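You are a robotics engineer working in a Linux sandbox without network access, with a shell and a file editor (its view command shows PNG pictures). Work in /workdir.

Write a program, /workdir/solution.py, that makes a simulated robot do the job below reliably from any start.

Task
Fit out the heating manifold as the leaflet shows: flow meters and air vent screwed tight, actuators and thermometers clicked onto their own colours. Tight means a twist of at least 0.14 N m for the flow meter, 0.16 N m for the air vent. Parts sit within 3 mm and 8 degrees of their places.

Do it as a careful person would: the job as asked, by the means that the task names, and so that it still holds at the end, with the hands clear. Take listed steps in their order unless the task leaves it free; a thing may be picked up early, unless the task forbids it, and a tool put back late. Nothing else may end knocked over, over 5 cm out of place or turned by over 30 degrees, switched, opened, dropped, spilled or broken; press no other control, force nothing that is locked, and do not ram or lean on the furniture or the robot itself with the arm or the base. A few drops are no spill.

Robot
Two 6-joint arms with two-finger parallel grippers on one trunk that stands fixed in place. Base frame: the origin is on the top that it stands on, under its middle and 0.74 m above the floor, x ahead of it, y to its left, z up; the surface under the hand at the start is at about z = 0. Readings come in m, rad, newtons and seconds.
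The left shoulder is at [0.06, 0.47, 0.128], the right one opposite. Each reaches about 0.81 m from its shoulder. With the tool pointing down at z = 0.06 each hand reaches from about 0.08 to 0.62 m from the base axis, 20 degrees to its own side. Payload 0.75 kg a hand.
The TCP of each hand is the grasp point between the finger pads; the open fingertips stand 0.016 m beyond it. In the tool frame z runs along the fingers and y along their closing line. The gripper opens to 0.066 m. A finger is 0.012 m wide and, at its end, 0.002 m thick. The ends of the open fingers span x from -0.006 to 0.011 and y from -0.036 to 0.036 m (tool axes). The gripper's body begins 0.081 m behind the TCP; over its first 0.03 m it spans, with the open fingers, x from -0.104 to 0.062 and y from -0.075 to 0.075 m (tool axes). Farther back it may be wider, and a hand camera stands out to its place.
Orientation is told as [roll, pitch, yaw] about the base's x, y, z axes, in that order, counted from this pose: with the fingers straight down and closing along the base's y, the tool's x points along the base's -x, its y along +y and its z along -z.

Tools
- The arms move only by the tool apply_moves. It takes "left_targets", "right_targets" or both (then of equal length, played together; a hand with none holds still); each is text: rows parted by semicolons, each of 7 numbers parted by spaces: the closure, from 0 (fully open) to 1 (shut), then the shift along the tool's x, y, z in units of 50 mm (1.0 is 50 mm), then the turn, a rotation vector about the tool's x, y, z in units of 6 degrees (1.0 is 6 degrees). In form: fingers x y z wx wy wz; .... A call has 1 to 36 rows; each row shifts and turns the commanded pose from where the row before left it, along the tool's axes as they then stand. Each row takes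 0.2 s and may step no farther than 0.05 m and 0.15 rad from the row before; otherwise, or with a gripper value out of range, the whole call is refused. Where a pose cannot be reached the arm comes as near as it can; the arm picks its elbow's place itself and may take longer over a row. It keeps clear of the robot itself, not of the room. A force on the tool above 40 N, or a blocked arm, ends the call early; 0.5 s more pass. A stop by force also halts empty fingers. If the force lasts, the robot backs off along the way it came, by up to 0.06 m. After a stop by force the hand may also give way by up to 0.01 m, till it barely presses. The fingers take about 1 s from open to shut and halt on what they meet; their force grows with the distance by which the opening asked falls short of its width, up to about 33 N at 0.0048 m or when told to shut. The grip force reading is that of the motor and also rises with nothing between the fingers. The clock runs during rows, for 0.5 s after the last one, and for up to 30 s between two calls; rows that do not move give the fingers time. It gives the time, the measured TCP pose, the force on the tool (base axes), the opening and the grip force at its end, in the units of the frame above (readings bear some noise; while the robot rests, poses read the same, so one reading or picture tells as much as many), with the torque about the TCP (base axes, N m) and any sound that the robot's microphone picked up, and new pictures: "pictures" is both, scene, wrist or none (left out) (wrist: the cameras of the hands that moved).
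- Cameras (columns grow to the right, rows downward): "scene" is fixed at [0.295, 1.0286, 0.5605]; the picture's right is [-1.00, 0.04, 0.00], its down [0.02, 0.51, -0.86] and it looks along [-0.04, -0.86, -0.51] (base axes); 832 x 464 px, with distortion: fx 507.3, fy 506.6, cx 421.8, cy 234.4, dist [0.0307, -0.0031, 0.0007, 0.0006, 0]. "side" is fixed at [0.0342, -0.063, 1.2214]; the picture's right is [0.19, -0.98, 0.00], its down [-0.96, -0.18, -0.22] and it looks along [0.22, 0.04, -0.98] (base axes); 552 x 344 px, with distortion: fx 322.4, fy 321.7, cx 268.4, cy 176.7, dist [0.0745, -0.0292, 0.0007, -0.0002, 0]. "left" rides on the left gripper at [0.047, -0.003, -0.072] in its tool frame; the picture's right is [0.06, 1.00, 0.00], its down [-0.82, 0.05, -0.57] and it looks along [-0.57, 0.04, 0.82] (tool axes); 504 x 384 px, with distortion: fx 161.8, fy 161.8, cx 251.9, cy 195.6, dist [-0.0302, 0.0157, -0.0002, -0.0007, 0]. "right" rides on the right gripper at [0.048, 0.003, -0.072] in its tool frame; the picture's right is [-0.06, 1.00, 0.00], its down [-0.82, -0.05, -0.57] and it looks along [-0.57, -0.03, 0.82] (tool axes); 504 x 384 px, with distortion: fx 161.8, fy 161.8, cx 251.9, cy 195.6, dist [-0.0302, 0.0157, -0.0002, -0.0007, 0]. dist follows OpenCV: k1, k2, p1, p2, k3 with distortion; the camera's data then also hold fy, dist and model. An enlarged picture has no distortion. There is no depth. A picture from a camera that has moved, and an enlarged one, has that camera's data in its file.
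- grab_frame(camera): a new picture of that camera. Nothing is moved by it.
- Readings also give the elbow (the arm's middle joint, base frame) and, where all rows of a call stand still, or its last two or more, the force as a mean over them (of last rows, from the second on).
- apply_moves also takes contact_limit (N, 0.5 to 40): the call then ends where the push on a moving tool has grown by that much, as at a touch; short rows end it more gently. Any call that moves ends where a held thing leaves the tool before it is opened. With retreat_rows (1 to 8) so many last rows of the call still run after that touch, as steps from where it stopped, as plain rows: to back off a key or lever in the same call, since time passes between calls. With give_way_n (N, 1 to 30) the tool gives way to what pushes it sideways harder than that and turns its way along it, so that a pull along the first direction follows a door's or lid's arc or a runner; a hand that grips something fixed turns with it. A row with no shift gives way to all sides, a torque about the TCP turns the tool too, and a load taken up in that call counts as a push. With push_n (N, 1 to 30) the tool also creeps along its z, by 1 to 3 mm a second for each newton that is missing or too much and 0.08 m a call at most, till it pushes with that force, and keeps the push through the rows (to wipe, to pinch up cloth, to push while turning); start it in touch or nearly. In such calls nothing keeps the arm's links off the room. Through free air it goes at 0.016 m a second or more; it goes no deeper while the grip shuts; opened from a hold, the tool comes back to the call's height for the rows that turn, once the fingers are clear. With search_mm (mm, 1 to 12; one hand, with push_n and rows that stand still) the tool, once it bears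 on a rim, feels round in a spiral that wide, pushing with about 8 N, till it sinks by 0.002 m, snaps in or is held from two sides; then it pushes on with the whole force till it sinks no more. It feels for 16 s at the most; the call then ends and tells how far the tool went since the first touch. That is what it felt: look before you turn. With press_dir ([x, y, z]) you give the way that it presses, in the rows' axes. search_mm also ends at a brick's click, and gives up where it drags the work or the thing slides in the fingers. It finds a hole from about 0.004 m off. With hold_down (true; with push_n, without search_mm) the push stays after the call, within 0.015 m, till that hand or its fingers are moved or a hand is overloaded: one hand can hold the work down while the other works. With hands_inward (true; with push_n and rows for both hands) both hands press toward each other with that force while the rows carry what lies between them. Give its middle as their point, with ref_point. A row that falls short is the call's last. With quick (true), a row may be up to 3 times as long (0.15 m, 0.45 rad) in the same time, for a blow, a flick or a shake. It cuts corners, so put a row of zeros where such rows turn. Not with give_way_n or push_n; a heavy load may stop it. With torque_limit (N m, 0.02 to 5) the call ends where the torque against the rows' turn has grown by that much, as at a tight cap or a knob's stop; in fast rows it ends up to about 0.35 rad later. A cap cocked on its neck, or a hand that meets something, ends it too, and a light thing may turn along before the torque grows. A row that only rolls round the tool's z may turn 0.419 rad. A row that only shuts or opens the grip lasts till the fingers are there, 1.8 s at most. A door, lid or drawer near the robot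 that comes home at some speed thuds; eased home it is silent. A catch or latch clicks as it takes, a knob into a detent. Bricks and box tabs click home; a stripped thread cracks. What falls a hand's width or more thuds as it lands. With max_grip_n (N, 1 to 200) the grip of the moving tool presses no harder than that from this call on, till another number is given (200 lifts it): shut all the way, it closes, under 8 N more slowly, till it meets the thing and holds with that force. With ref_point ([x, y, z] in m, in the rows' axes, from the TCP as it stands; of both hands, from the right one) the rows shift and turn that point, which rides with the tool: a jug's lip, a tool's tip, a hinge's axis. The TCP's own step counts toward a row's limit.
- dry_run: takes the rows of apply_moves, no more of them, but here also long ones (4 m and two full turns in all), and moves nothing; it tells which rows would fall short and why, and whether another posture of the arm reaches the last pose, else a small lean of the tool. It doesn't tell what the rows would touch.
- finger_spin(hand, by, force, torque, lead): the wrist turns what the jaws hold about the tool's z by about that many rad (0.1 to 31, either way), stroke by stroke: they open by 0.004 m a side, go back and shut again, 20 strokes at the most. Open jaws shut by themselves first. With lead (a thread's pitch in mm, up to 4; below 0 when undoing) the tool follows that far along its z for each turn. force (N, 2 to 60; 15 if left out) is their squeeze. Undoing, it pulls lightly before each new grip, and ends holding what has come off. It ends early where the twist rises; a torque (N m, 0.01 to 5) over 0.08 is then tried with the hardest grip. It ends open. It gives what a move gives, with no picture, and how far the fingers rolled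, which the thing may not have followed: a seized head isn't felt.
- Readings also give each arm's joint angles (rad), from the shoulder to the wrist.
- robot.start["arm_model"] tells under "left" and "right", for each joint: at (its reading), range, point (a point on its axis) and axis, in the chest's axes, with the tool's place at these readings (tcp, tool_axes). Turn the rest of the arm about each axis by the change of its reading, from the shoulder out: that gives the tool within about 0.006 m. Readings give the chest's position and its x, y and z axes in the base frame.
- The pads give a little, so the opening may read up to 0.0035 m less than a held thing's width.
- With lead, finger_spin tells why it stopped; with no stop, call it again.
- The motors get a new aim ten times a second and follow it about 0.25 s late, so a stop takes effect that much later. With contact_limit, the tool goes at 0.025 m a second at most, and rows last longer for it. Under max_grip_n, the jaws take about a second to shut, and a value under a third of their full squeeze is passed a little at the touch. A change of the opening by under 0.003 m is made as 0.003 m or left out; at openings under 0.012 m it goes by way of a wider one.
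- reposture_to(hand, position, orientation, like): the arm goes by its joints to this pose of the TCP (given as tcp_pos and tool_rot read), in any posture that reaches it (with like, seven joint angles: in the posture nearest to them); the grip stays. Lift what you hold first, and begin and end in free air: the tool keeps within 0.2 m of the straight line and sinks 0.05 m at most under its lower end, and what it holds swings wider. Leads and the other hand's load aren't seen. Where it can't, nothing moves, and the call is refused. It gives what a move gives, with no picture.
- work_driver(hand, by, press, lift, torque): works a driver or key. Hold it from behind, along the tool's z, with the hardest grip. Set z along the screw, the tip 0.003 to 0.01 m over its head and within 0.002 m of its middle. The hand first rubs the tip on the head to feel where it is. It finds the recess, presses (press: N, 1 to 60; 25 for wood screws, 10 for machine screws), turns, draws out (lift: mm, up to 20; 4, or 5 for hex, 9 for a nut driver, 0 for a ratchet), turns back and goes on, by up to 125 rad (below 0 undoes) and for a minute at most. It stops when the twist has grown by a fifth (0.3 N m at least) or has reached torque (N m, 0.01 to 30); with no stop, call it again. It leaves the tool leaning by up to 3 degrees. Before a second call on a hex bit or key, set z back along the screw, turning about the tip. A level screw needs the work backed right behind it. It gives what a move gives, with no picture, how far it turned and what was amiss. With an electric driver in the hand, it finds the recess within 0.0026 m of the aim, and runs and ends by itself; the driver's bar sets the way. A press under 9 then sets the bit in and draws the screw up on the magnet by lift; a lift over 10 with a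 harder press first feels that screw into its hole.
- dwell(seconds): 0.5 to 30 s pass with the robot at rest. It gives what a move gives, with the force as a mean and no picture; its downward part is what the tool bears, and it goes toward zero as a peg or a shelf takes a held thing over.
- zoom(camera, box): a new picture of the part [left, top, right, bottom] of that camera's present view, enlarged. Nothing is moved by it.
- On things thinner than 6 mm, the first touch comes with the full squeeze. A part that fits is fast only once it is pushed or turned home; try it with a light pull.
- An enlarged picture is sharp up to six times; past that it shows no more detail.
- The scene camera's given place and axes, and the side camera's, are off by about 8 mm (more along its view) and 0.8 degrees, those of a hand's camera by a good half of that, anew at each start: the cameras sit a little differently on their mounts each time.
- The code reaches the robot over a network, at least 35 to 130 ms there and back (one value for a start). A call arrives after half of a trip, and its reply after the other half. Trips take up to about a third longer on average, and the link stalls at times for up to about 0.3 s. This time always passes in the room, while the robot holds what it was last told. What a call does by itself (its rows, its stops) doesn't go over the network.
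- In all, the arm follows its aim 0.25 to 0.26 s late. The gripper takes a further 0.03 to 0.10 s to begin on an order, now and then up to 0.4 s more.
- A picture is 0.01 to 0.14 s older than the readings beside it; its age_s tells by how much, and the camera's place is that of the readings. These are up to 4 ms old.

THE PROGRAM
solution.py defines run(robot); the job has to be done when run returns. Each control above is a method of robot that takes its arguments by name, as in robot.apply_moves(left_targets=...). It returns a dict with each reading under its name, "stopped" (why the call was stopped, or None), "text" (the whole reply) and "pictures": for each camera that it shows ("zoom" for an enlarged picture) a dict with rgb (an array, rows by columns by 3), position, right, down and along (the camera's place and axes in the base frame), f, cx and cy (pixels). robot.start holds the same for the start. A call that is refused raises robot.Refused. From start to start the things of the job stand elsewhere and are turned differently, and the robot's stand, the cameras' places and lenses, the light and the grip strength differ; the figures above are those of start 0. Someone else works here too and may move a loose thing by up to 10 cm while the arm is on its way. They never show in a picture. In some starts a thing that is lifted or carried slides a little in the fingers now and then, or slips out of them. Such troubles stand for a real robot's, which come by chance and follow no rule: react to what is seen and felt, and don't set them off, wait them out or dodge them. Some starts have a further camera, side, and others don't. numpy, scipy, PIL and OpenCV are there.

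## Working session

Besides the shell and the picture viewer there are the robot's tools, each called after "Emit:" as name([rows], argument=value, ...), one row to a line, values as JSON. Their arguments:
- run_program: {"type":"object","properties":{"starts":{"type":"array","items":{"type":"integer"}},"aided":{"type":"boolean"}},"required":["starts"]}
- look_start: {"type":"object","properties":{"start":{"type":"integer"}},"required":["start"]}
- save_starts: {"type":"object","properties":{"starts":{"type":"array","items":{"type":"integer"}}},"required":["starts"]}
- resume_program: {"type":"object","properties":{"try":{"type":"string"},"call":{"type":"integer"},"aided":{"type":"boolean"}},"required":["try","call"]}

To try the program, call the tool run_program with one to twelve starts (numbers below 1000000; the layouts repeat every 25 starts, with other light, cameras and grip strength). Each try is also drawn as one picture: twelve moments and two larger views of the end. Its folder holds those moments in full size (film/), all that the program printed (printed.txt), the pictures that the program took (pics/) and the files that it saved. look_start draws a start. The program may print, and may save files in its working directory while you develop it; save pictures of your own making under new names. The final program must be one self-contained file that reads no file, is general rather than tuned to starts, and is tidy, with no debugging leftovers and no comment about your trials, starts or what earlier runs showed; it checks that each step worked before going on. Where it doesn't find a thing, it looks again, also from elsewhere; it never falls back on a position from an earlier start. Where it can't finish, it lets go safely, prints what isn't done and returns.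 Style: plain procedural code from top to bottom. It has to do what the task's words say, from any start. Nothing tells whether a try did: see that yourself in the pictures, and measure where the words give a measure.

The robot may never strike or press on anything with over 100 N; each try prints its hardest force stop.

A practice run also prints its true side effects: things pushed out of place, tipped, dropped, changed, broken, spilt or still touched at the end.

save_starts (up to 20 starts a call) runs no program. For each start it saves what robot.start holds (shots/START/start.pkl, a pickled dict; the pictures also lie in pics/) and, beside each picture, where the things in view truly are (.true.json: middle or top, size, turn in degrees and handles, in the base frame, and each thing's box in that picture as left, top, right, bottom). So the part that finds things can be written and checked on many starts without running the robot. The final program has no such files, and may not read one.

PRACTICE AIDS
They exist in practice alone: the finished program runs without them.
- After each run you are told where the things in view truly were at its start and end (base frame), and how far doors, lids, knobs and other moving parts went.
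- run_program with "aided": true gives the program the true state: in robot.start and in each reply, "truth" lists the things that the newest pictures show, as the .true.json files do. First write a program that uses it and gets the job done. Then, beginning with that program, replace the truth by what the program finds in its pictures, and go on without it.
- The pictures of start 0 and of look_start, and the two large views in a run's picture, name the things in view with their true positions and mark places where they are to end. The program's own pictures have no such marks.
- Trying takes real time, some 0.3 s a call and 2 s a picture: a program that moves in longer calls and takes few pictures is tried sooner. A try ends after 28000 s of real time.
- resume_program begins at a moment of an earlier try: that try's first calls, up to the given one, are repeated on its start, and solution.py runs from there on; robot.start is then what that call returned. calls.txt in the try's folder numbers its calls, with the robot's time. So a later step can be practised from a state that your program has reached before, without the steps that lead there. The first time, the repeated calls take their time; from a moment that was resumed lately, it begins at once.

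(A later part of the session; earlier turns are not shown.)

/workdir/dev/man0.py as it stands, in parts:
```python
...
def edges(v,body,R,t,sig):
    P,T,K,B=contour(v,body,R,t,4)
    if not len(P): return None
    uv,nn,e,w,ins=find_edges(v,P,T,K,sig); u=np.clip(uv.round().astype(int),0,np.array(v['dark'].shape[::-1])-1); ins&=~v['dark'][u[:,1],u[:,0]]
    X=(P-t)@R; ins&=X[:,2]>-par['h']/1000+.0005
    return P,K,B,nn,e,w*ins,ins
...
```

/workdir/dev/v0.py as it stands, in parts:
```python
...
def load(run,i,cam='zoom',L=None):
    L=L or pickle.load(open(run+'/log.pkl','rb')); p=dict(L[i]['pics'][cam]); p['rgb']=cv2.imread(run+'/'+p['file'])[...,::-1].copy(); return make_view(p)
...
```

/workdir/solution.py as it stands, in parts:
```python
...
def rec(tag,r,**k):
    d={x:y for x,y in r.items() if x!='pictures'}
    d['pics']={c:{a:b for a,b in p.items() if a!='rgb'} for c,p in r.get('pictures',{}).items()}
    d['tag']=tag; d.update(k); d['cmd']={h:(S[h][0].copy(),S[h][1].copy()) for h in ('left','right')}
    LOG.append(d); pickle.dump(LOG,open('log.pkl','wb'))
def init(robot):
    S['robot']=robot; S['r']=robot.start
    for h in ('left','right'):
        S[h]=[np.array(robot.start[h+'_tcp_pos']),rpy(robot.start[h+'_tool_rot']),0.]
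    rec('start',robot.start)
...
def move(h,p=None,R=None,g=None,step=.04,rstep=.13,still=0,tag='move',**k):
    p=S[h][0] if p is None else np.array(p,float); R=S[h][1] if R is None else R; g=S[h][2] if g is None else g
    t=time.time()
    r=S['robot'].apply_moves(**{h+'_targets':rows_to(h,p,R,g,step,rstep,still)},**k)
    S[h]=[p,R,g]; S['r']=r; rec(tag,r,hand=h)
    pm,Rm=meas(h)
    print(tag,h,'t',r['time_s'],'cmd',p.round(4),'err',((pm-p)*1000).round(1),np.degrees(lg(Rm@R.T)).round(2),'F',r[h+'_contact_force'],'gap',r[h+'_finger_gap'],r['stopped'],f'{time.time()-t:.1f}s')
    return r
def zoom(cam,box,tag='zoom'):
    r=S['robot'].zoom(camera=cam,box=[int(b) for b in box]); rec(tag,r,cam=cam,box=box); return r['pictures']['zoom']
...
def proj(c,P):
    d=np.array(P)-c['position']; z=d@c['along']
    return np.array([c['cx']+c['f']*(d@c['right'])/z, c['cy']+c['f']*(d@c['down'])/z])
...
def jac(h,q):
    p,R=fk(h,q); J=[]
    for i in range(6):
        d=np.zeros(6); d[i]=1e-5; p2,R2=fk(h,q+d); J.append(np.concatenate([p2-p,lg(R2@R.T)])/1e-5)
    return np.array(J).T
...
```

View /tmp/a.png

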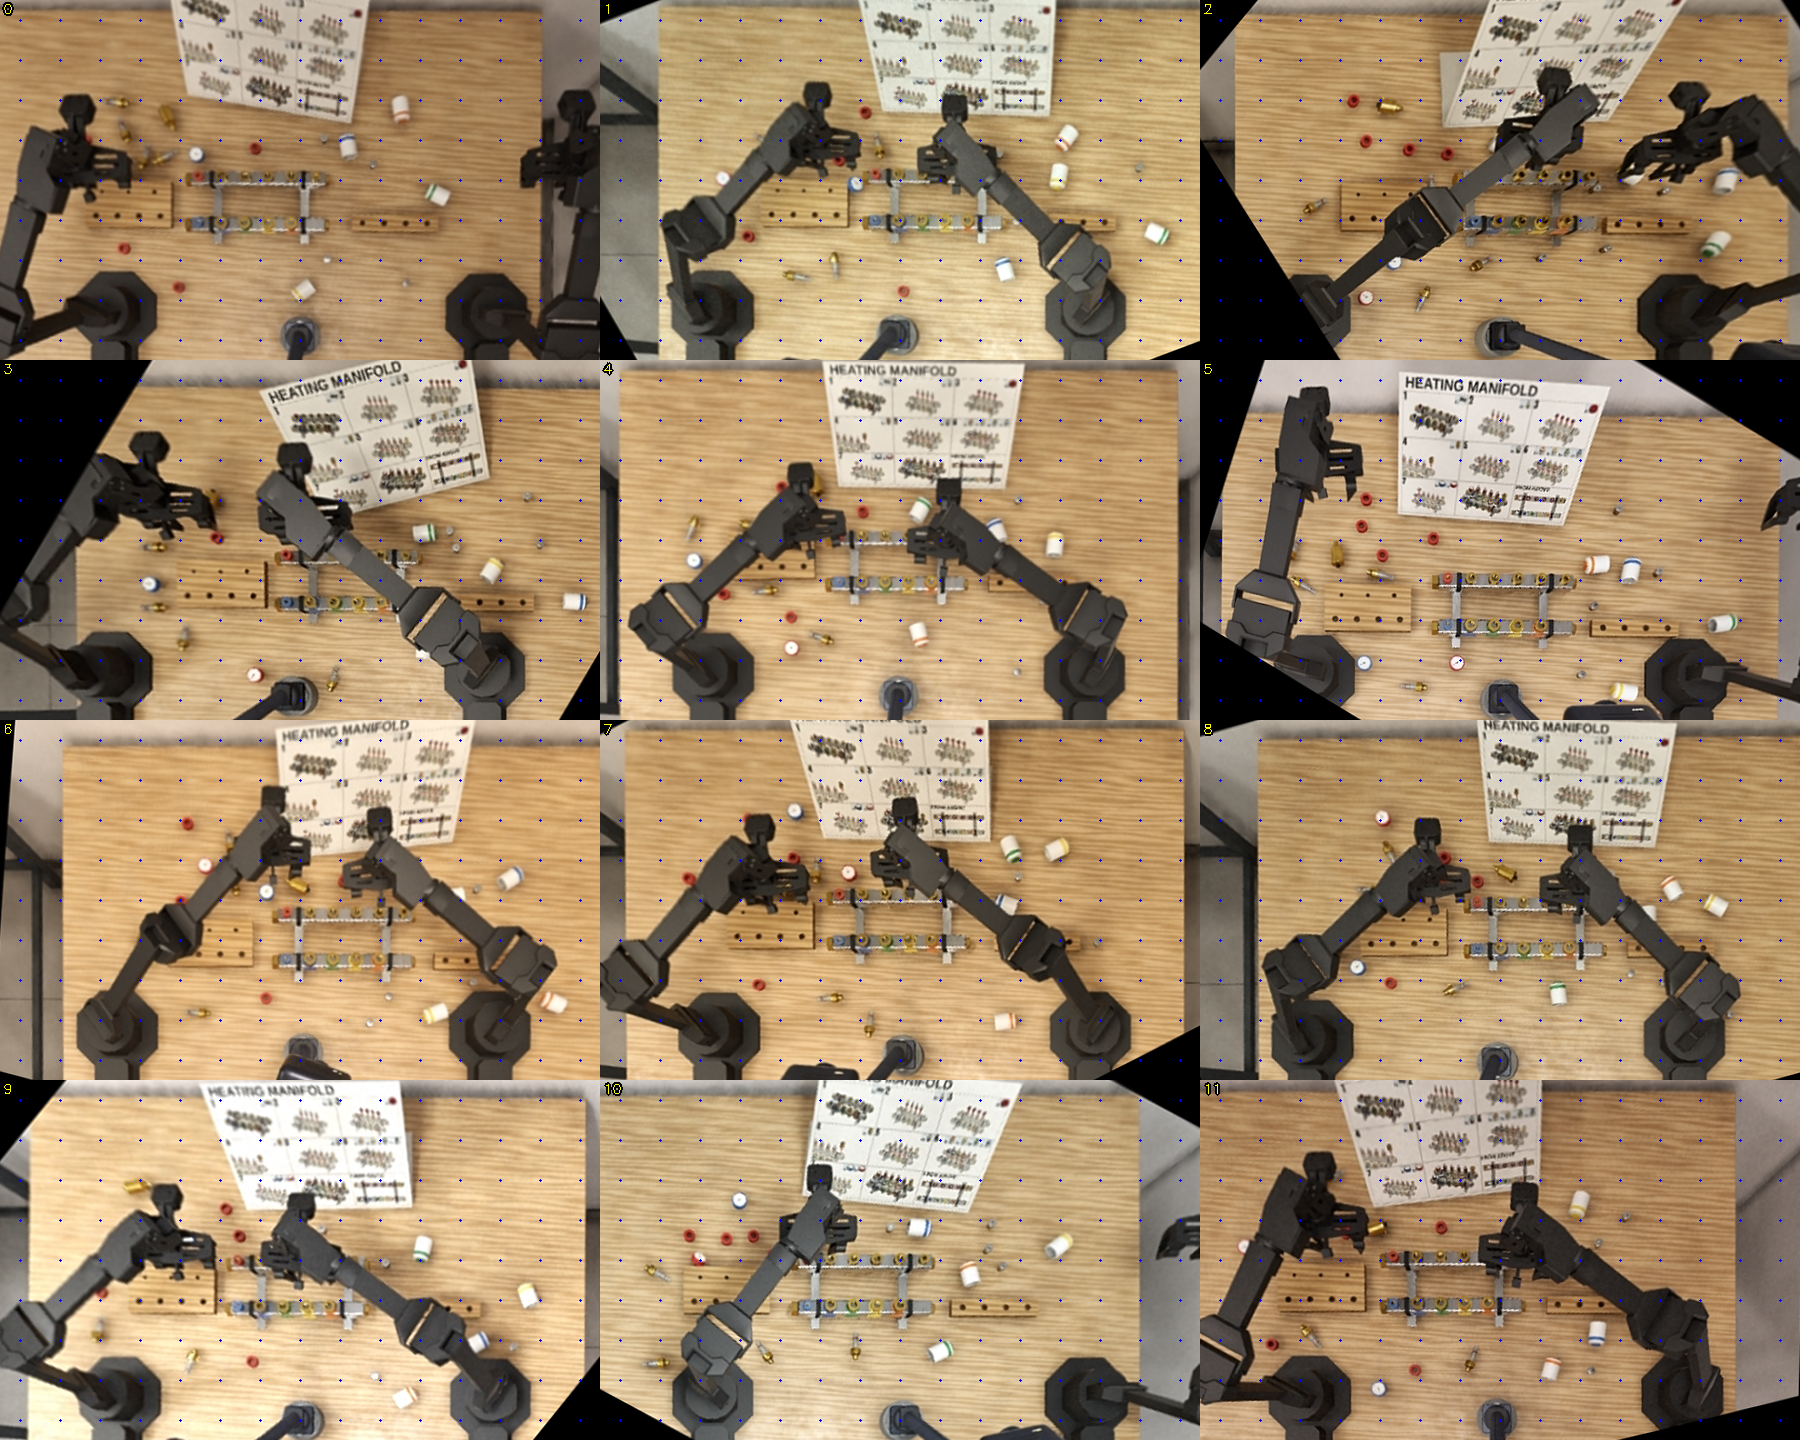

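```bash
mkdir -p /workdir/src; cd /workdir; cat > src/a_head.py <<'E'
"""Fits out the heating manifold as its leaflet shows.

Each arm first calibrates itself on the manifold's ports with its hand camera. The loose parts are found by their
colours and measured by fitting their outlines. Every part is then picked, measured in the fingers, set on its
place, screwed tight or clicked home, and checked. Lengths are in metres unless a table says millimetres.
"""
import cv2
import numpy as np
from scipy.optimize import least_squares
from scipy.spatial.transform import Rotation

# ---------------------------------------------------------------- the robot

SHOULDERS = {"left": np.array([.06, .47, .128]), "right": np.array([.06, -.47, .128])}
UPPER_ARM, UPPER_BEND, FOREARM, HAND_LENGTH = .30585, .19595, .3, .1997
JOINT_LOW = np.array([-2.3, -1.7, .15, -2.4, .25, -2.95])
JOINT_HIGH = np.array([2.3, 1.2, 2.95, 2.4, 2.14, 2.95])
JOINT_PLAY = np.array([2, 8, 5, 2, 3, 2]) / 1000
PARKED = np.array([0, -.5, 1.65, 0, 1.9, 0])
FULL_GAP = .066
# Expected errors: joint readings (6), camera place and turn on the hand (3 + 3), arm base place and turn (3 + 3).
ERROR_SPREAD = np.array([30, 15, 15, 60, 40, 70, 4, 4, 4, 8, 8, 8, 15, 15, 5, 7, 7, 1]) / 1000
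# Cross-sections of a finger in tool axes, mm: z, x from, x to, inner and outer y counted from the opening.
FINGER = np.array([[16, -3.5, 8.5, 0, 2.5], [0, -10, 14, .5, 9], [-55, -32, 35, 3, 30], [-81, -32, 35, 3, 42]]) / 1000
# Balls round the gripper's body and its two camera stalks in tool axes, mm: x, y, z, radius.
HAND_BALLS = np.array([[x, y, -100, 21] for x in (-17, 17) for y in (-56, -28, 0, 28, 56)]
                      + [[48, 0, -80, 17], [45, 0, -100, 17], [-50, 0, -115, 20], [0, 0, -140, 42], [0, 0, -190, 42]]
                      + [[-85, y, z, 21] for y in (-12, 12) for z in (-102, -120)]) / 1000

# ---------------------------------------------------------------- the things

ACTUATOR_COLOURS = ("blue", "green", "yellow", "orange")
PORT_LEVEL = .09


def actuator_profile(colour):
    return [(15.6, 0, "white"), (19.6, 0, "white"), (19.6, 37.2, colour), (19.6, 45.2, "white"), (19.6, 48.5, "white"),
            (16, 52, "white"), (11.6, 52, colour), (11.6, 55, colour), (0, 55, ""), (0, 30, "grey"), (15.6, 30, "grey")]


def thermometer_profile(colour):
    return [(0, 0, "steel"), (3, 0, "steel"), (4.4, 1.5, "steel"), (4.4, 14.5, colour), (18, 14.5, colour),
            (19, 15.5, colour), (19, 27.8, colour), (17.8, 29.3, colour), (16, 29.3, "white"), (0, 29.3, "")]


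def boss_profile(inner, outer, colour):
    return [(inner, -16, ""), (outer, -16, colour), (outer, 0, colour), (inner, 0, "brass")]


# Every thing is a solid of revolution, mm: radius, height, and the look of the face that starts at this corner.
PROFILES = {
    "flow meter": [(0, 0, "brass"), (4.5, 0, "brass"), (6.65, 2.5, "brass"), (6.65, 10.1, "black"), (6.9, 10.3, "black"),
                   (6.9, 11.9, "black"), (6.65, 12.1, "brass"), (6.65, 14, "brass"), (11.4, 14, "brass"),
                   (12.2, 14.8, "brass"), (12.2, 26.5, "brass"), (11.4, 27.3, "brass"), (6.7, 27.3, "glass"),
                   (6.7, 64.7, "glass"), (4.7, 67.5, "glass"), (2.3, 69, "glass"), (0, 69, "")],
    "collar": [(7.5, 0, "red"), (13.8, 0, "red"), (13.8, 13, "red"), (7.5, 13, "red")],
    "air vent": [(0, 0, "brass"), (3.4, 0, "brass"), (4.9, 1.8, "brass"), (4.9, 12.8, "brass"), (9, 12.8, "brass"),
                 (9, 17, "brass"), (15, 21, "brass"), (15, 53.9, "brass"), (16, 53.9, "brass"), (16, 59, "brass"),
                 (4.8, 59, "black"), (4.8, 66.5, "black"), (4.1, 67.2, "black"), (0, 67.2, "")],
    "valve insert": [(0, 0, "brass"), (5, 0, "brass"), (6.6, 1.8, "brass"), (6.6, 4, "black"), (6.9, 4.2, "black"),
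                     (6.9, 6, "black"), (6.6, 6.2, "brass"), (6.6, 9, "black"), (6.9, 9.2, "black"), (6.9, 11, "black"),
                     (6.6, 11.2, "brass"), (6.6, 14, "steel"), (9.5, 14, "steel"), (9.5, 25.3, "grey"), (8.8, 26, "grey"),
                     (1.6, 26, "steel"), (1.6, 32, "steel"), (0, 32, "")],
    **{f"{colour} actuator": actuator_profile(colour) for colour in ACTUATOR_COLOURS},
    **{f"{colour} thermometer": thermometer_profile(colour) for colour in ("red", "blue")},
    "meter port": boss_profile(7.3, 13, "brass"),
    "vent port": boss_profile(5.3, 11, "brass"),
    **{f"{colour} port": boss_profile(4.9, 11, colour) for colour in ("red", "blue")},
    "seat": [(7.3, -16, ""), (17, -16, "ring"), (17, -13.3, "ring"), (14, -13.3, "brass"), (14, 0, "brass"), (7.3, 0, "brass")],
}
# Thin dark lines round a part, mm: radius, height.
LINES = {"flow meter": [(6.66, height) for height in (43, 48.75, 54.5, 60.25)],
         **{f"{colour} actuator": [(19.65, 32.9)] for colour in ACTUATOR_COLOURS}}
# The tops of the ports from the manifold's middle, mm.
PORTS = ([("meter port", 55, y) for y in (82.5, 27.5, -27.5, -82.5)] + [("seat", -55, y) for y in (82.5, 27.5, -27.5, -82.5)]
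         + [("vent port", 55, -140.5), ("red port", 55, 137.5), ("blue port", -55, 137.5)])
# Colours relative to the table's wood: log red/green, log green/blue, log green, and the spread of each.
TONES = {
    "wood": [(0, 0, 0, .04, .04, .2), (.09, .09, -.45, .06, .06, .3), (.15, .14, -.9, .08, .08, .3), (-.05, -.06, .2, .035, .04, .12)],
    "brass": [(.08, .55, -.25, .1, .18, .35), (-.06, .25, .25, .06, .15, .15)],
    "white": [(-.16, -.26, .25, .04, .06, .2)],
    "grey": [(-.14, -.23, -.1, .05, .06, .4)],
    "glass": [(-.08, -.16, -.2, .07, .07, .3)],
    "black": [(0, -.05, -1.4, .12, .17, .4)],
    "red": [(.9, -.15, -.95, .22, .14, .4), (.4, -.22, -.35, .17, .08, .25)],
    "blue": [(-.5, -.65, -.4, .15, .13, .4), (-.3, -.45, 0, .08, .08, .2)],
    "green": [(-.65, .15, -.3, .22, .2, .4)],
    "yellow": [(-.06, .6, .1, .06, .22, .25)],
    "orange": [(.4, .4, -.3, .14, .22, .3)],
}

E
cat > src/b_geom.py <<'E'
# ---------------------------------------------------------------- geometry

UP = np.array([0., 0, 1])
TOOL_DOWN = np.diag([-1., 1, -1])


class Trouble(Exception):
    """A step did not work out."""


def norm(v):
    return np.linalg.norm(v, axis=-1)


def unit(v):
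    return v / np.maximum(norm(v), 1e-12)[..., None]


def turn(vector):
    """Rotation matrices of rotation vectors."""
    vector = np.asarray(vector, float)
    return Rotation.from_rotvec(vector.reshape(-1, 3)).as_matrix().reshape(vector.shape[:-1] + (3, 3))


def turn_of(R):
    """Rotation vectors of rotation matrices."""
    return Rotation.from_matrix(R.reshape(-1, 3, 3)).as_rotvec().reshape(R.shape[:-1])


def about(axis, angle):
    """Rotation matrices about the x, y or z axis (0, 1, 2)."""
    i, j = (axis + 1) % 3, (axis + 2) % 3
    R = np.zeros(np.shape(angle) + (3, 3))
    R[..., axis, axis] = 1
    R[..., i, i] = R[..., j, j] = np.cos(angle)
    R[..., j, i] = np.sin(angle)
    R[..., i, j] = -R[..., j, i]
    return R


def back(R):
    return np.swapaxes(R, -1, -2)


def apply(R, v):
    return (R @ np.asarray(v)[..., None])[..., 0]


def frame_of(axis):
    """Some axes whose z is the given one."""
    x = unit(np.cross(axis, [1, 0, 0] if abs(axis[0]) < .7 else [0, 1, 0]))
    return np.column_stack([x, np.cross(axis, x), axis])


def angle_between(a, b):
    return np.arccos(np.clip((unit(a) * unit(b)).sum(-1), -1, 1))


def grid(*values):
    """All combinations of the values, one flat array for each."""
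    return [a.ravel() for a in np.meshgrid(*values, indexing="ij")]


def make_shape(name):
    """What seeing and planning need to know of a profile."""
    corners = np.array([corner[:2] for corner in PROFILES[name]], float) / 1000
    looks = [corner[2] for corner in PROFILES[name]]
    steps = np.roll(corners, -1, 0) - corners
    normals = unit(np.column_stack([steps[:, 1], -steps[:, 0]]))
    low, high = corners[:, 1].min(), corners[:, 1].max()
    opaque = np.zeros((int((high - low) * 4000) + 9, 100), np.uint8)
    cv2.fillPoly(opaque, [np.round((corners - [0, low]) * 4000 + [0, 4]).astype(np.int32)], 1)
    opaque = cv2.erode(opaque, np.ones((5, 5), np.uint8))
    if "glass" in looks:
        opaque[int((corners[looks.index("glass"), 1] - low) * 4000) + 4:] = 0
    skin = []
    for corner, step, normal, look in zip(corners, steps, normals, looks):
        rings = round(norm(step) / .0025 + .3) if look else 0
        for r, z in corner + np.outer((np.arange(rings) + .5) / max(rings, 1), step):
            count = max(4, round(2 * np.pi * r / .0025))
            for a in (np.arange(count) + z * 618 % 1) * 2 * np.pi / count:
                skin.append(([r * np.cos(a), r * np.sin(a), z], [normal[0] * np.cos(a), normal[0] * np.sin(a), normal[1]],
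                             2 * np.pi * r / count * norm(step) / rings, look))
    hull = corners[cv2.convexHull(np.float32(corners * 1000), returnPoints=False)[:, 0]]
    drums = []
    for (r, z), (dr, dz) in zip(corners, steps):
        radius = max(r, r + dr)
        if dz > 0 and drums and abs(drums[-1][0] - radius) < .0025:
            drums[-1] = (max(drums[-1][0], radius), drums[-1][1], z + dz)
        elif dz > 0:
            drums.append((radius, z, z + dz))
    return dict(corners=corners, looks=looks, steps=steps, normals=normals, low=low, high=high, radius=corners[:, 0].max(),
                opaque=opaque > 0, lines=np.reshape(LINES.get(name, []), (-1, 2)) / 1000, drums=drums,
                skin=[np.array(column) for column in zip(*skin)],
                hull=np.array([[r * np.cos(a), r * np.sin(a), z] for r, z in hull for a in np.arange(12) * np.pi / 6]))


SHAPES = {name: make_shape(name) for name in PROFILES}


def solid(name, foot, axis=UP):
    """A thing of this name whose profile starts at foot and runs along axis."""
    return dict(name=name, foot=np.array(foot, float), axis=np.array(axis, float))


def middle(thing):
    shape = SHAPES[thing["name"]]
    return thing["foot"] + thing["axis"] * (shape["low"] + shape["high"]) / 2


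def moved(thing, p, R):
    """The thing as it lies in the outer axes, where its own axes lie at p, R."""
    return dict(thing, foot=p + R @ thing["foot"], axis=R @ thing["axis"])


def seen_from(thing, p, R):
    """The thing as it lies in the axes p, R."""
    return moved(thing, -R.T @ p, R.T)


def hull_of(thing):
    return thing["foot"] + SHAPES[thing["name"]]["hull"] @ frame_of(thing["axis"]).T


def ports_at(p, R):
    return [moved(solid(name, [x / 1000, y / 1000, 0]), p, R) for name, x, y in PORTS]


# ---------------------------------------------------------------- the arm's model

def forward(q):
    """Elbow, wrist and TCP from the shoulder, and the tool's axes, at these joint angles."""
    waist = about(2, q[..., 0])
    forearm = waist @ about(1, q[..., 1] + q[..., 2])
    R = forearm @ about(2, q[..., 3]) @ about(1, q[..., 4]) @ about(2, q[..., 5])
    elbow = (waist @ about(1, q[..., 1] + UPPER_BEND))[..., 2] * UPPER_ARM
    wrist = elbow + forearm[..., 2] * FOREARM
    return elbow, wrist, wrist + R[..., 2] * HAND_LENGTH, R


def inverse(p, R):
    """The joint angles for a TCP given from the shoulder; NaN where it is out of reach."""
    wrist = p - R[..., 2] * HAND_LENGTH
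    waist = np.arctan2(wrist[..., 1], wrist[..., 0])
    cosine = (norm(wrist) ** 2 - UPPER_ARM ** 2 - FOREARM ** 2) / (2 * UPPER_ARM * FOREARM)
    bend = np.arccos(np.where(abs(cosine) < 1, cosine, np.nan))
    upper = np.arctan2(norm(wrist[..., :2]), wrist[..., 2]) - np.arctan2(FOREARM * np.sin(bend), UPPER_ARM + FOREARM * np.cos(bend))
    M = back(about(2, waist) @ about(1, upper + bend)) @ R
    return np.stack([waist, upper - UPPER_BEND, bend + UPPER_BEND, np.arctan2(M[..., 1, 2], M[..., 0, 2]),
                     np.arccos(np.clip(M[..., 2, 2], -1, 1)), np.arctan2(M[..., 2, 1], -M[..., 2, 0])], -1)


def tool_pose(arm, q=None, errors=None):
    """Where the tool truly is when the joints read q."""
    errors = arm["errors"] if errors is None else errors
    p, R = forward((arm["q"] if q is None else q) + errors[:6])[2:]
    base = turn(errors[15:])
    return SHOULDERS[arm["side"]] + errors[12:15] + p @ base.T, base @ R


def camera_pose(arm, q=None, errors=None):
    errors = arm["errors"] if errors is None else errors
    p, R = tool_pose(arm, q, errors)
    return p + apply(R, arm["mount"][0] + errors[6:9]), R @ turn(errors[9:12]) @ arm["mount"][1]


def joints_for(arm, p, R):
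    """The joint readings at which the tool truly is at p, R."""
    errors = arm["errors"]
    base = turn(errors[15:])
    return inverse((p - SHOULDERS[arm["side"]] - errors[12:15]) @ base, base.T @ R) - errors[:6]


def joint_margin(q):
    """How far the joints are from their limits; below zero where they are out of range."""
    margins = np.minimum(q - JOINT_LOW, JOINT_HIGH - q)
    return np.nan_to_num(np.minimum(margins.min(-1), q[..., 2] - UPPER_BEND - .25), nan=-1)


# ---------------------------------------------------------------- keeping clear

def box(centre, half, R=np.eye(3)):
    return dict(centre=np.array(centre, float), half=np.array(half, float), R=R)


def drum(foot, axis, radius, low, high):
    return dict(centre=foot + axis * (low + high) / 2, half=np.array([radius, (high - low) / 2]), R=frame_of(axis))


def drums_of(things):
    return [drum(thing["foot"], thing["axis"], *size) for thing in things for size in SHAPES[thing["name"]]["drums"]]


def distance_to(body, points):
    local = abs((points - body["centre"]) @ body["R"])
    if len(body["half"]) == 2:
        local = np.stack([np.hypot(local[..., 0], local[..., 1]), local[..., 2]], -1)
    local -= body["half"]
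    return norm(np.maximum(local, 0)) + np.minimum(local.max(-1), 0)


def finger_points(gap, heights):
    """Points round both fingers at these heights along the tool: finger, point, xyz."""
    points = []
    for z in heights:
        x0, x1, y0, y1 = (np.interp(-z, -FINGER[:, 0], FINGER[:, k]) for k in range(1, 5))
        points += [[x, gap / 2 + y, z] for x in np.linspace(x0, x1, 3 if z > -.01 else 4) for y in (y0, y1)]
    return np.array([points, np.multiply(points, [1, -1, 1])])


def hand_balls(gap, held=None):
    """Balls (x, y, z, radius) in tool axes that stand for the hand and what it holds."""
    points = finger_points(gap, [.016, .008, 0, -.012, -.025, -.04, -.055]).reshape(-1, 3)
    if held:
        points = np.vstack([points, hull_of(held)[::2]])
    return np.vstack([np.column_stack([points, np.zeros(len(points))]), HAND_BALLS])


def clearance(arm, q, balls, bodies, enough=.03):
    """For each row of joint readings, how far arm and hand stay from the table and the bodies."""
    p, R = tool_pose(arm, q)
    elbow, wrist = (SHOULDERS[arm["side"]] + point for point in forward(q)[:2])
    forearm = elbow[:, None] + (wrist - elbow)[:, None] * np.linspace(0, .85, 6)[:, None]
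    points = np.concatenate([p[:, None] + balls[:, :3] @ back(R), forearm], 1)
    radii = np.append(balls[:, 3], np.full(6, .04))
    least = np.minimum((points[..., 2] - radii).min(1) + .004, enough)
    for body in bodies:
        near = distance_to(body, p - R[..., 2] * .06) < .13 + enough
        near |= distance_to(body, forearm).min(1) < .1
        if near.any():
            least[near] = np.minimum(least[near], (distance_to(body, points[near]) - radii).min(1))
    return least


def fixed_bodies(job):
    """The robot's own stand and everything on the table that is no part of the kit."""
    bodies = [drum(np.zeros(3), UP, .056, 0, .09), drum(np.zeros(3), UP, .035, 0, 1.)]
    for shoulder in SHOULDERS.values():
        foot = shoulder * [1, 1, 0]
        bodies += [drum(foot, UP, .11, 0, .022), drum(foot, UP, .065, 0, .17), box(foot + [-.13, 0, .03], [.08, .06, .035])]
    if job["manifold"]:
        p, R = job["manifold"]
        for x in (-.055, .055):
            bodies.append(box(p + R @ [x, 0, -.053], [.019, .18, .038], R))
        for y in (-.11, .11):
            bodies.append(box(p + R @ [0, y, -.087], [.095, .01, .004], R))
        bodies += drums_of(ports_at(p, R))
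    return bodies + job["furniture"]


def obstacles(job, but=()):
    return fixed_bodies(job) + drums_of([part for part in job["parts"] if not any(part is other for other in but)])


E
cat > src/c_move.py <<'E'
# ---------------------------------------------------------------- moving

def take_readings(arm, reply):
    """Notes the arm's state from a reply. The motors' aim can't be farther off than the joints' play."""
    side = arm["side"]
    R = Rotation.from_euler("xyz", reply[side + "_tool_rot"]).as_matrix() @ TOOL_DOWN
    q = inverse(np.array(reply[side + "_tcp_pos"]) - SHOULDERS[side], R)
    read = np.delete(reply[side + "_joint angles"], 2)
    arm["q"] = q if abs(q - read).max() < .02 else read
    arm["gap"] = reply[side + "_finger_gap"]
    arm["reply"] = reply
    slack = 0 if reply.get("stopped") else np.clip(arm["aim"] - arm["q"], -JOINT_PLAY, JOINT_PLAY)
    arm["aim"] = arm["q"] + slack
    return reply


def make_arm(robot, side):
    """An arm with its camera as it is told to be mounted."""
    arm = dict(robot=robot, side=side, errors=np.zeros(18), sightings=[], closure=0., held=None,
               aim=np.delete(robot.start[side + "_joint angles"], 2))
    take_readings(arm, robot.start)
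    picture = robot.start["pictures"].get(side) or robot.grab_frame(camera=side)["pictures"][side]
    p, R = tool_pose(arm)
    axes = Rotation.from_matrix(np.column_stack([picture["right"], picture["down"], picture["along"]])).as_matrix()
    arm["mount"] = R.T @ (picture["position"] - p), R.T @ axes
    arm["lens"] = dict(f=picture["f"], centre=np.array([picture["cx"], picture["cy"]]), size=np.array(picture["rgb"].shape[1::-1]))
    return arm


def send(arm, steps, **options):
    """Plays rows of shift and turn in tool axes, at the present closure."""
    rows = np.column_stack([np.full(len(steps), arm["closure"]), steps / np.repeat([.05, np.radians(6)], 3)])
    for first in range(0, len(rows), 36):
        text = "; ".join(" ".join(f"{value:.5f}" for value in row) for row in rows[first:first + 36])
        reply = arm["robot"].apply_moves(**{arm["side"] + "_targets": text}, **options)
        if reply["stopped"]:
            break
    return take_readings(arm, reply)


def follow(arm, path, pace=1., rest=2, **options):
    """Moves through these joint readings, leading each joint by its play."""
    path = np.array(path, float)
    last = path[-1] - (path[-2] if len(path) > 1 else arm["q"])
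    path[-1] += np.clip(last / .0015, -1, 1) * JOINT_PLAY
    steps = []
    for a, b in zip([arm["aim"], *path], path):
        for count in range(1, 200):
            p, R = forward(np.linspace(a, b, count + 1))[2:]
            leg = np.hstack([apply(back(R[:-1]), p[1:] - p[:-1]), turn_of(back(R[:-1]) @ R[1:])])
            if norm(leg[:, :3]).max() < .045 * pace and norm(leg[:, 3:]).max() < .14 * pace:
                break
        steps += list(leg)
    arm["aim"] = path[-1]
    return send(arm, np.vstack([steps, np.zeros((rest, 6))]), **options)


def line_to(arm, p, R, start=None):
    """Joint readings along the straight line of the TCP to p, R."""
    p0, R0 = tool_pose(arm, start)
    spin = turn_of(R @ R0.T)
    shares = np.linspace(0, 1, 2 + int(norm(p - p0) / .012 + norm(spin) / .12))[1:, None]
    return joints_for(arm, p0 + shares * (p - p0), turn(shares * spin) @ R0)


def slide(arm, p, R, **options):
    """Moves the tool straight to p, R."""
    path = line_to(arm, p, R)
    if joint_margin(path).min() < -.06 or abs(np.diff([arm["q"], *path], axis=0)).max() > .6:
        raise Trouble("a straight move is out of reach")
    return follow(arm, path, **options)


def set_fingers(arm, gap):
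    arm["closure"] = float(np.clip(1 - gap / FULL_GAP, 0, 1))
    return send(arm, np.zeros((3, 6)))


def risen(arm, q, height):
    """Joint readings with the TCP raised to this height, the tool leaning outward where it has to."""
    p, R = tool_pose(arm, q)
    outward = unit((p - SHOULDERS[arm["side"]]) * [1, 1, 0])
    lean, inward = grid(np.arange(0, 1.3, .1), [0, .04, .08, .14])
    ways = joints_for(arm, np.append(p[:2], max(p[2], height)) - inward[:, None] * outward, turn(lean[:, None] * np.cross(outward, UP)) @ R)
    cost = lean + inward * 8 + 9 * (joint_margin(ways) < 0) + 9 * (np.nan_to_num(abs(ways - q).max(1), nan=9) > 1.5)
    return ways[cost.argmin()] if cost.min() < 9 else q


def travel(job, arm, goal, rest=2):
    """Takes the arm to these joint readings by a way that keeps clear of everything known."""
    bodies, balls = obstacles(job), hand_balls(arm["gap"], arm["held"])
    ends = clearance(arm, np.array([arm["q"], goal]), balls, bodies)
    best = None
    for height, home in [(0, 0), (.13, 0), (.2, 0), (.27, 0), (.33, 0), (.27, .5), (.33, 1)]:
        way = [arm["q"], risen(arm, arm["q"], height), risen(arm, goal, height), goal]
        between = (way[1] + way[2]) / 2
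        between[1:5] += home * (PARKED - between)[1:5]
        way.insert(2, between)
        samples = np.vstack([np.linspace(a, b, 2 + int((abs(b - a) * [25, 25, 25, 10, 10, 6]).max())) for a, b in zip(way, way[1:])])
        from_ends = np.array([abs(samples - end).max(1) for end in (way[0], goal)]).T
        wanted = np.minimum((ends - .003 + from_ends * .06).min(1), .025)
        spare = (clearance(arm, samples, balls, bodies) - wanted).min()
        if best is None or spare > best[0]:
            best = spare, way
        if spare >= 0:
            break
    spare, way = best
    if spare < -.015:
        raise Trouble("no clear way")
    path = [b for a, b in zip(way, way[1:]) if abs(b - a).max() > 1e-4] or [goal]
    reply = follow(arm, path, pace=.7 if arm["held"] else 1, rest=rest)
    if reply["stopped"]:
        raise Trouble(f"the arm was stopped on its way: {reply['stopped']}")
    if abs(arm["q"] - goal).max() > .03:
        follow(arm, [goal], rest=rest)


def take_turn(job, arm):
    """Parks the other arm, so that this one has the table to itself."""
    for other in job["arms"]:
        if other is not arm and abs(other["q"] - PARKED).max() > .1:
            travel(job, other, PARKED, rest=0)


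E
cat > src/d_see.py <<'E'
# ---------------------------------------------------------------- seeing

def project(view, points):
    local = (points - view["p"]) @ view["R"]
    return local[..., :2] / np.maximum(local[..., 2:], 1e-3) * view["f"] + view["centre"]


def look(arm, points, margin):
    """An enlarged picture of the hand camera that shows these points and a margin round them."""
    lens = arm["lens"]
    p, R = camera_pose(arm)
    pixels = project(dict(lens, p=p, R=R), np.vstack([points + margin * side for side in (*R.T[:2], *-R.T[:2])]))
    low, high = (np.clip(corner, 0, lens["size"]) for corner in (pixels.min(0), pixels.max(0)))
    size = lens["size"] * max(((high - low) / lens["size"]).max(), .2)
    corner = np.clip((low + high - size) / 2, 0, lens["size"] - size)
    reply = arm["robot"].zoom(camera=arm["side"], box=[int(value) for value in (*corner, *(corner + size))])
    take_readings(arm, reply)
    picture = reply["pictures"]["zoom"]
    rgb = picture["rgb"]
    p, R = camera_pose(arm)
    view = dict(p=p, R=R, f=picture["f"], centre=np.array([picture["cx"], picture["cy"]]), rgb=rgb, q=arm["q"],
                lab=cv2.cvtColor(cv2.GaussianBlur(np.float32(rgb) / 255, (0, 0), .9), cv2.COLOR_RGB2Lab))
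    p, R = tool_pose(arm)
    view["fingers"] = np.zeros(rgb.shape[:2], np.uint8)
    for finger in finger_points(arm["gap"] - .002, [.0175, 0, -.062]):
        paint_hull(view, view["fingers"], p + finger @ R.T, 1)
    view["fingers"] = cv2.dilate(view["fingers"], np.ones((5, 5), np.uint8))
    keep_view(arm, view)  #dbg
    return view


def paint_hull(view, image, points, value):
    pixels = np.int32(np.clip(project(view, points), -9000, 9000))
    cv2.fillConvexPoly(image, cv2.convexHull(pixels), value)


def sample(image, pixels):
    """The image's values at these pixels, read between the pixels' centres."""
    pixels = np.float32(pixels)
    return cv2.remap(image, pixels[..., 0], pixels[..., 1], cv2.INTER_LINEAR, borderMode=cv2.BORDER_REPLICATE)


def hidden(shape, points, eye):
    """Which points the shape hides from the eye, all in the shape's axes."""
    rays = unit(eye - points)
    centre = UP * (shape["low"] + shape["high"]) / 2
    nearest = ((centre - points) * rays).sum(1)
    half = np.sqrt(np.maximum(shape["radius"] ** 2 + (shape["high"] - centre[2]) ** 2 - norm(centre - points) ** 2 + nearest ** 2, 0))
    probes = points[:, None] + (np.maximum(nearest + half, 0)[:, None] * np.linspace(0, 1, 36) ** 1.3)[..., None] * rays[:, None]
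    rows = np.clip(((probes[..., 2] - shape["low"]) * 4000 + 4.5).astype(int), 0, len(shape["opaque"]) - 1)
    columns = np.minimum((np.hypot(probes[..., 0], probes[..., 1]) * 4000 + .5).astype(int), 99)
    return shape["opaque"][rows, columns].any(1)


def outline(shape, eye, spacing):
    """The edges that the eye sees, in the shape's axes: rows of point, direction, and whether it is a thin line."""
    off_axis, bearing = np.hypot(eye[0], eye[1]), np.arctan2(eye[1], eye[0])
    looks, normals, rows = shape["looks"], shape["normals"], []

    def ring_angles(r):
        count = max(8, int(2 * np.pi * r / spacing))
        return (np.arange(count) + .5) * 2 * np.pi / count

    def add(r, z, angles, around, outward, upward, thin=0):
        c, s = np.cos(angles + bearing), np.sin(angles + bearing)
        rows.append(np.column_stack(np.broadcast_arrays(r * c, r * s, z, outward * c - around * s, outward * s + around * c, upward, thin)))

    for i, (r, z) in enumerate(shape["corners"]):
        if r > 0 and looks[i] and looks[i - 1]:
            angles = ring_angles(r)
            before, after = (n[0] * (off_axis * np.cos(angles) - r) + n[1] * (eye[2] - z) > 0 for n in (normals[i - 1], normals[i]))
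            sharp = looks[i] != looks[i - 1] or normals[i] @ normals[i - 1] < .5
            convex = normals[i - 1] @ shape["steps"][i] < 0
            add(r, z, angles[(before & after & sharp) | ((before ^ after) & convex)], 1, 0, 0)
        step = shape["steps"][i]
        if normals[i, 0] > .2 and looks[i] and norm(step) > .0012:
            cosine = (r - normals[i, 1] * (eye[2] - z) / normals[i, 0]) / max(off_axis, 1e-6)
            count = max(1, int(norm(step) / spacing))
            shares = (np.arange(count) + .5) / count
            for sign in (1, -1) if abs(cosine) < 1 else ():
                add(r + shares * step[0], z + shares * step[1], sign * np.arccos(cosine), 0, *unit(step))
    for r, z in shape["lines"]:
        add(r, z, ring_angles(r), 1, 0, 0, 1)
    rows = np.vstack(rows)
    return rows[~hidden(shape, rows[:, :3], eye)]


def in_sight(view, thing):
    pixel, depth = project(view, middle(thing)), (middle(thing) - view["p"]) @ view["R"][:, 2]
    return depth > .03 and (abs(pixel - np.array(view["rgb"].shape[1::-1]) / 2) < np.array(view["rgb"].shape[1::-1]) / 2 + .03 * view["f"] / depth).all()


def depth_map(view, things):
    """How far the nearest of the things is at each pixel; the fingers hide all."""
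    depths = np.full(view["fingers"].shape, 9, np.float32)
    for thing in sorted(things, key=lambda thing: -norm(middle(thing) - view["p"])):
        if in_sight(view, thing):
            paint_hull(view, depths, hull_of(thing), float(norm(middle(thing) - view["p"])))
    return np.where(view["fingers"], np.float32(0), depths)


def edges_of(view, things, depths):
    """The visible edges of the things: points, directions and thin-line marks."""
    found = [np.zeros((0, 7))]
    for thing in things:
        if in_sight(view, thing):
            R, distance = frame_of(thing["axis"]), norm(middle(thing) - view["p"])
            rows = outline(SHAPES[thing["name"]], (view["p"] - thing["foot"]) @ R, max(.0007, 4 * distance / view["f"]))
            rows = rows[rows[:, 2] >= thing.get("sunk", -1)]
            points = thing["foot"] + rows[:, :3] @ R.T
            pixels = np.round(project(view, points)).astype(int)
            seen = (pixels > 3).all(1) & (pixels < np.subtract(depths.shape[::-1], 4)).all(1)
            seen[seen] = depths[pixels[seen, 1], pixels[seen, 0]] > distance - .006
            found.append(np.column_stack([points, rows[:, 3:6] @ R.T, rows[:, 6]])[seen])
    found = np.vstack(found)
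    return found[:, :3], found[:, 3:6], found[:, 6] > 0


def match_edges(view, points, directions, thin, reach):
    """For each expected edge its normal in the picture, how far along it the true edge lies, and how clear that is."""
    pixels = project(view, points)
    along = unit(project(view, points + directions * 1e-4) - pixels)
    normals = along[:, ::-1] * [-1, 1]
    offsets = np.arange(-int(2.5 * reach) - 4, int(2.5 * reach) + 5)
    across = sum(sample(view["lab"], (pixels + side * along)[:, None] + offsets[:, None] * normals[:, None]) for side in (-1.5, 0, 1.5)) / 3
    light = across[..., 0]
    ridge = np.minimum(light[:, 4:], light[:, :-4]) / 2 + (light[:, 4:] + light[:, :-4]) / 4 - light[:, 2:-2]
    contrast = np.where(thin[:, None], np.maximum(ridge, 0) * 1.5, norm(across[:, 3:-1] - across[:, 1:-3]))
    before, here, after = contrast[:, :-2], contrast[:, 1:-1], contrast[:, 2:]
    merit = ((here >= before) & (here > after)) * here / (here + 12) * np.exp(-.5 * (offsets[3:-3] / reach) ** 2)
    best = np.arange(len(points)), merit.argmax(1)
    before, here, after = before[best], here[best], after[best]
    misses = offsets[3:-3][best[1]] + np.clip(.5 * (before - after) / np.minimum(before - 2 * here + after, -1e-6), -.5, .5)
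    return normals, misses, (merit[best] > 0) * here ** 2 / (here ** 2 + 25)


def fit(view, things, pivot, spread, reach, others=(), axes=np.eye(3), rounds=9):
    """Shifts the things, and turns them about the pivot, till their outlines meet the picture's edges.

    spread tells how far they may be off: shifts along and turns about the axes. Returns the moved things, the motion,
    its information matrix, and the share and number of edge points that are met.
    """
    scale = np.kron(np.eye(2), axes) / np.array(spread)
    prior, motion = scale @ scale.T, np.zeros(6)
    result = dict(things=things, motion=motion, information=prior, quality=0., points=0)
    around = depth_map(view, others)
    for k in range(rounds):
        R = turn(motion[3:])
        now = [moved(thing, pivot + motion[:3] - R @ pivot, R) for thing in things]
        points, directions, thin = edges_of(view, now, np.minimum(around, depth_map(view, now)) if len(now) > 1 else around)
        if len(points) < 12:
            return dict(result, quality=0.)
        local = (points - view["p"]) @ view["R"]
        width = max(1.3, reach * view["f"] / np.median(local[:, 2]) * .65 ** k)
        normals, misses, clear = match_edges(view, points, directions, thin, width)
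        slope = np.column_stack([normals, -(normals * local[:, :2]).sum(1) / local[:, 2]]) * view["f"] / local[:, 2:] @ view["R"].T
        J = np.hstack([slope, np.cross(points - pivot - motion[:3], slope)])
        weights = clear / (1 + (misses / (.6 * width)) ** 2) / width ** 2
        information = J.T @ (J * weights[:, None])
        motion = motion + np.linalg.solve(information + prior, J.T @ (misses * weights) - prior @ motion)
        R = turn(motion[3:])
        result = dict(things=[moved(thing, pivot + motion[:3] - R @ pivot, R) for thing in things], motion=motion,
                      information=information, quality=(clear * (abs(misses) < 1.3)).mean(), points=len(points))
    return result


def tones_of(job, view):
    """The picture's colours as log ratios, counted from the table's wood."""
    light = np.log(np.float32(cv2.GaussianBlur(view["rgb"], (0, 0), .6)) + 12)
    tones = np.stack([light[..., 0] - light[..., 1], light[..., 1] - light[..., 2], light[..., 1]], -1)
    some = tones[::4, ::4].reshape(-1, 3)
    wood = some[(some[:, 0] > .05) & (some[:, 0] < .5) & (some[:, 1] > .17) & (some[:, 1] < .7) & (some[:, 2] > 4.3)]
    if len(wood) > 1000:
        job["wood"] = np.median(wood, 0)
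    return tones - np.float32(job["wood"])


def likeness(tones):
    """For each look, from -1 to 1, how much rather than wood each colour is like it."""
    odds = {look: sum(np.exp(-.5 * (((tones - np.float32(tone[:3])) / np.float32(tone[3:])) ** 2).sum(-1)) for tone in kinds)
            for look, kinds in TONES.items()}
    wood = odds.pop("wood") * 3 + .02
    return {look: np.float32(2 * value / (value + wood) - 1) for look, value in odds.items()}


CELL = .002


def plan_view(job, view, centre, half, level):
    """The picture laid flat on a level plane round the centre, as maps of likeness. Unseen cells are zero."""
    count = 2 * int(half / CELL) + 1
    steps = (np.arange(2 * count) - count + .5) * CELL / 2
    points = np.stack([*np.meshgrid(centre[0] + steps, centre[1] + steps), np.full((2 * count,) * 2, level)], -1)
    pixels = project(view, points)
    seen = (pixels > 0).all(-1) & (pixels < view["rgb"].shape[1::-1]).all(-1) & (unit(view["p"] - points)[..., 2] > .5)
    seen &= sample(view["fingers"], pixels) == 0

    def shrink(image):
        return cv2.resize(np.float32(image), (count, count), interpolation=cv2.INTER_AREA)

    seen = shrink(seen) > .99
    maps = {look: shrink(value) * seen for look, value in likeness(sample(tones_of(job, view), pixels)).items()}
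    return dict(maps=maps, seen=seen, corner=centre[:2] - count // 2 * CELL, level=level, eye=view["p"])


def viewpoints(job, arm, target, distance, steep=.6):
    """Clear joint readings from which the hand camera looks at the target, past the fingers and from above."""
    lean, bearing, roll = grid([0, .3, .6, .9], np.arange(8) * np.pi / 4, np.arange(12) * np.pi / 6)
    R = (about(2, bearing) @ about(1, lean) @ about(2, roll - bearing) @ TOOL_DOWN)[(lean > 0) | (bearing == 0)]
    sight = unit(np.array([-.2, 0, 1]))
    R = R[(R @ sight)[:, 2] < -np.cos(steep)]
    q = joints_for(arm, target - R @ (arm["mount"][0] + sight * distance), R)
    q = q[joint_margin(q) > .03]
    return q[clearance(arm, q, hand_balls(FULL_GAP, arm["held"]), obstacles(job)) > .025]


def effort(arm, q):
    """How far the arm has to move to these joint readings."""
    return (abs(q - arm["q"]) * [1, 1, 1, .5, .5, .3]).sum(-1)


E
cat > src/e_calib.py <<'E'
# ---------------------------------------------------------------- calibrating on the manifold

def manifold_guesses(job, view, centre, reach, turns):
    """The likeliest poses of the manifold near the centre, by the colours of its ports' tops."""
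    half = 85
    plan = plan_view(job, view, centre, reach + half * CELL, PORT_LEVEL)
    x, y = np.meshgrid(*[np.arange(-half, half + 1) * CELL] * 2)
    scores = []
    for yaw in turns:
        stamps = {look: np.zeros(x.shape, np.float32) for look in ("brass", "red", "blue")}
        for port in ports_at(np.zeros(3), about(2, yaw)):
            off = np.hypot(x - port["foot"][0], y - port["foot"][1])
            stamps[SHAPES[port["name"]]["looks"][-2]] += (off < .014) - .45 * (abs(off - .021) < .004)
        scores.append(sum(cv2.matchTemplate(np.maximum(plan["maps"][look], 0), stamp, cv2.TM_CCORR) for look, stamp in stamps.items()))
    scores, guesses = np.array(scores), []
    for _ in range(3):
        k, i, j = np.unravel_index(scores.argmax(), scores.shape)
        guesses.append((np.append(plan["corner"] + np.add([j, i], half) * CELL, PORT_LEVEL), about(2, turns[k])))
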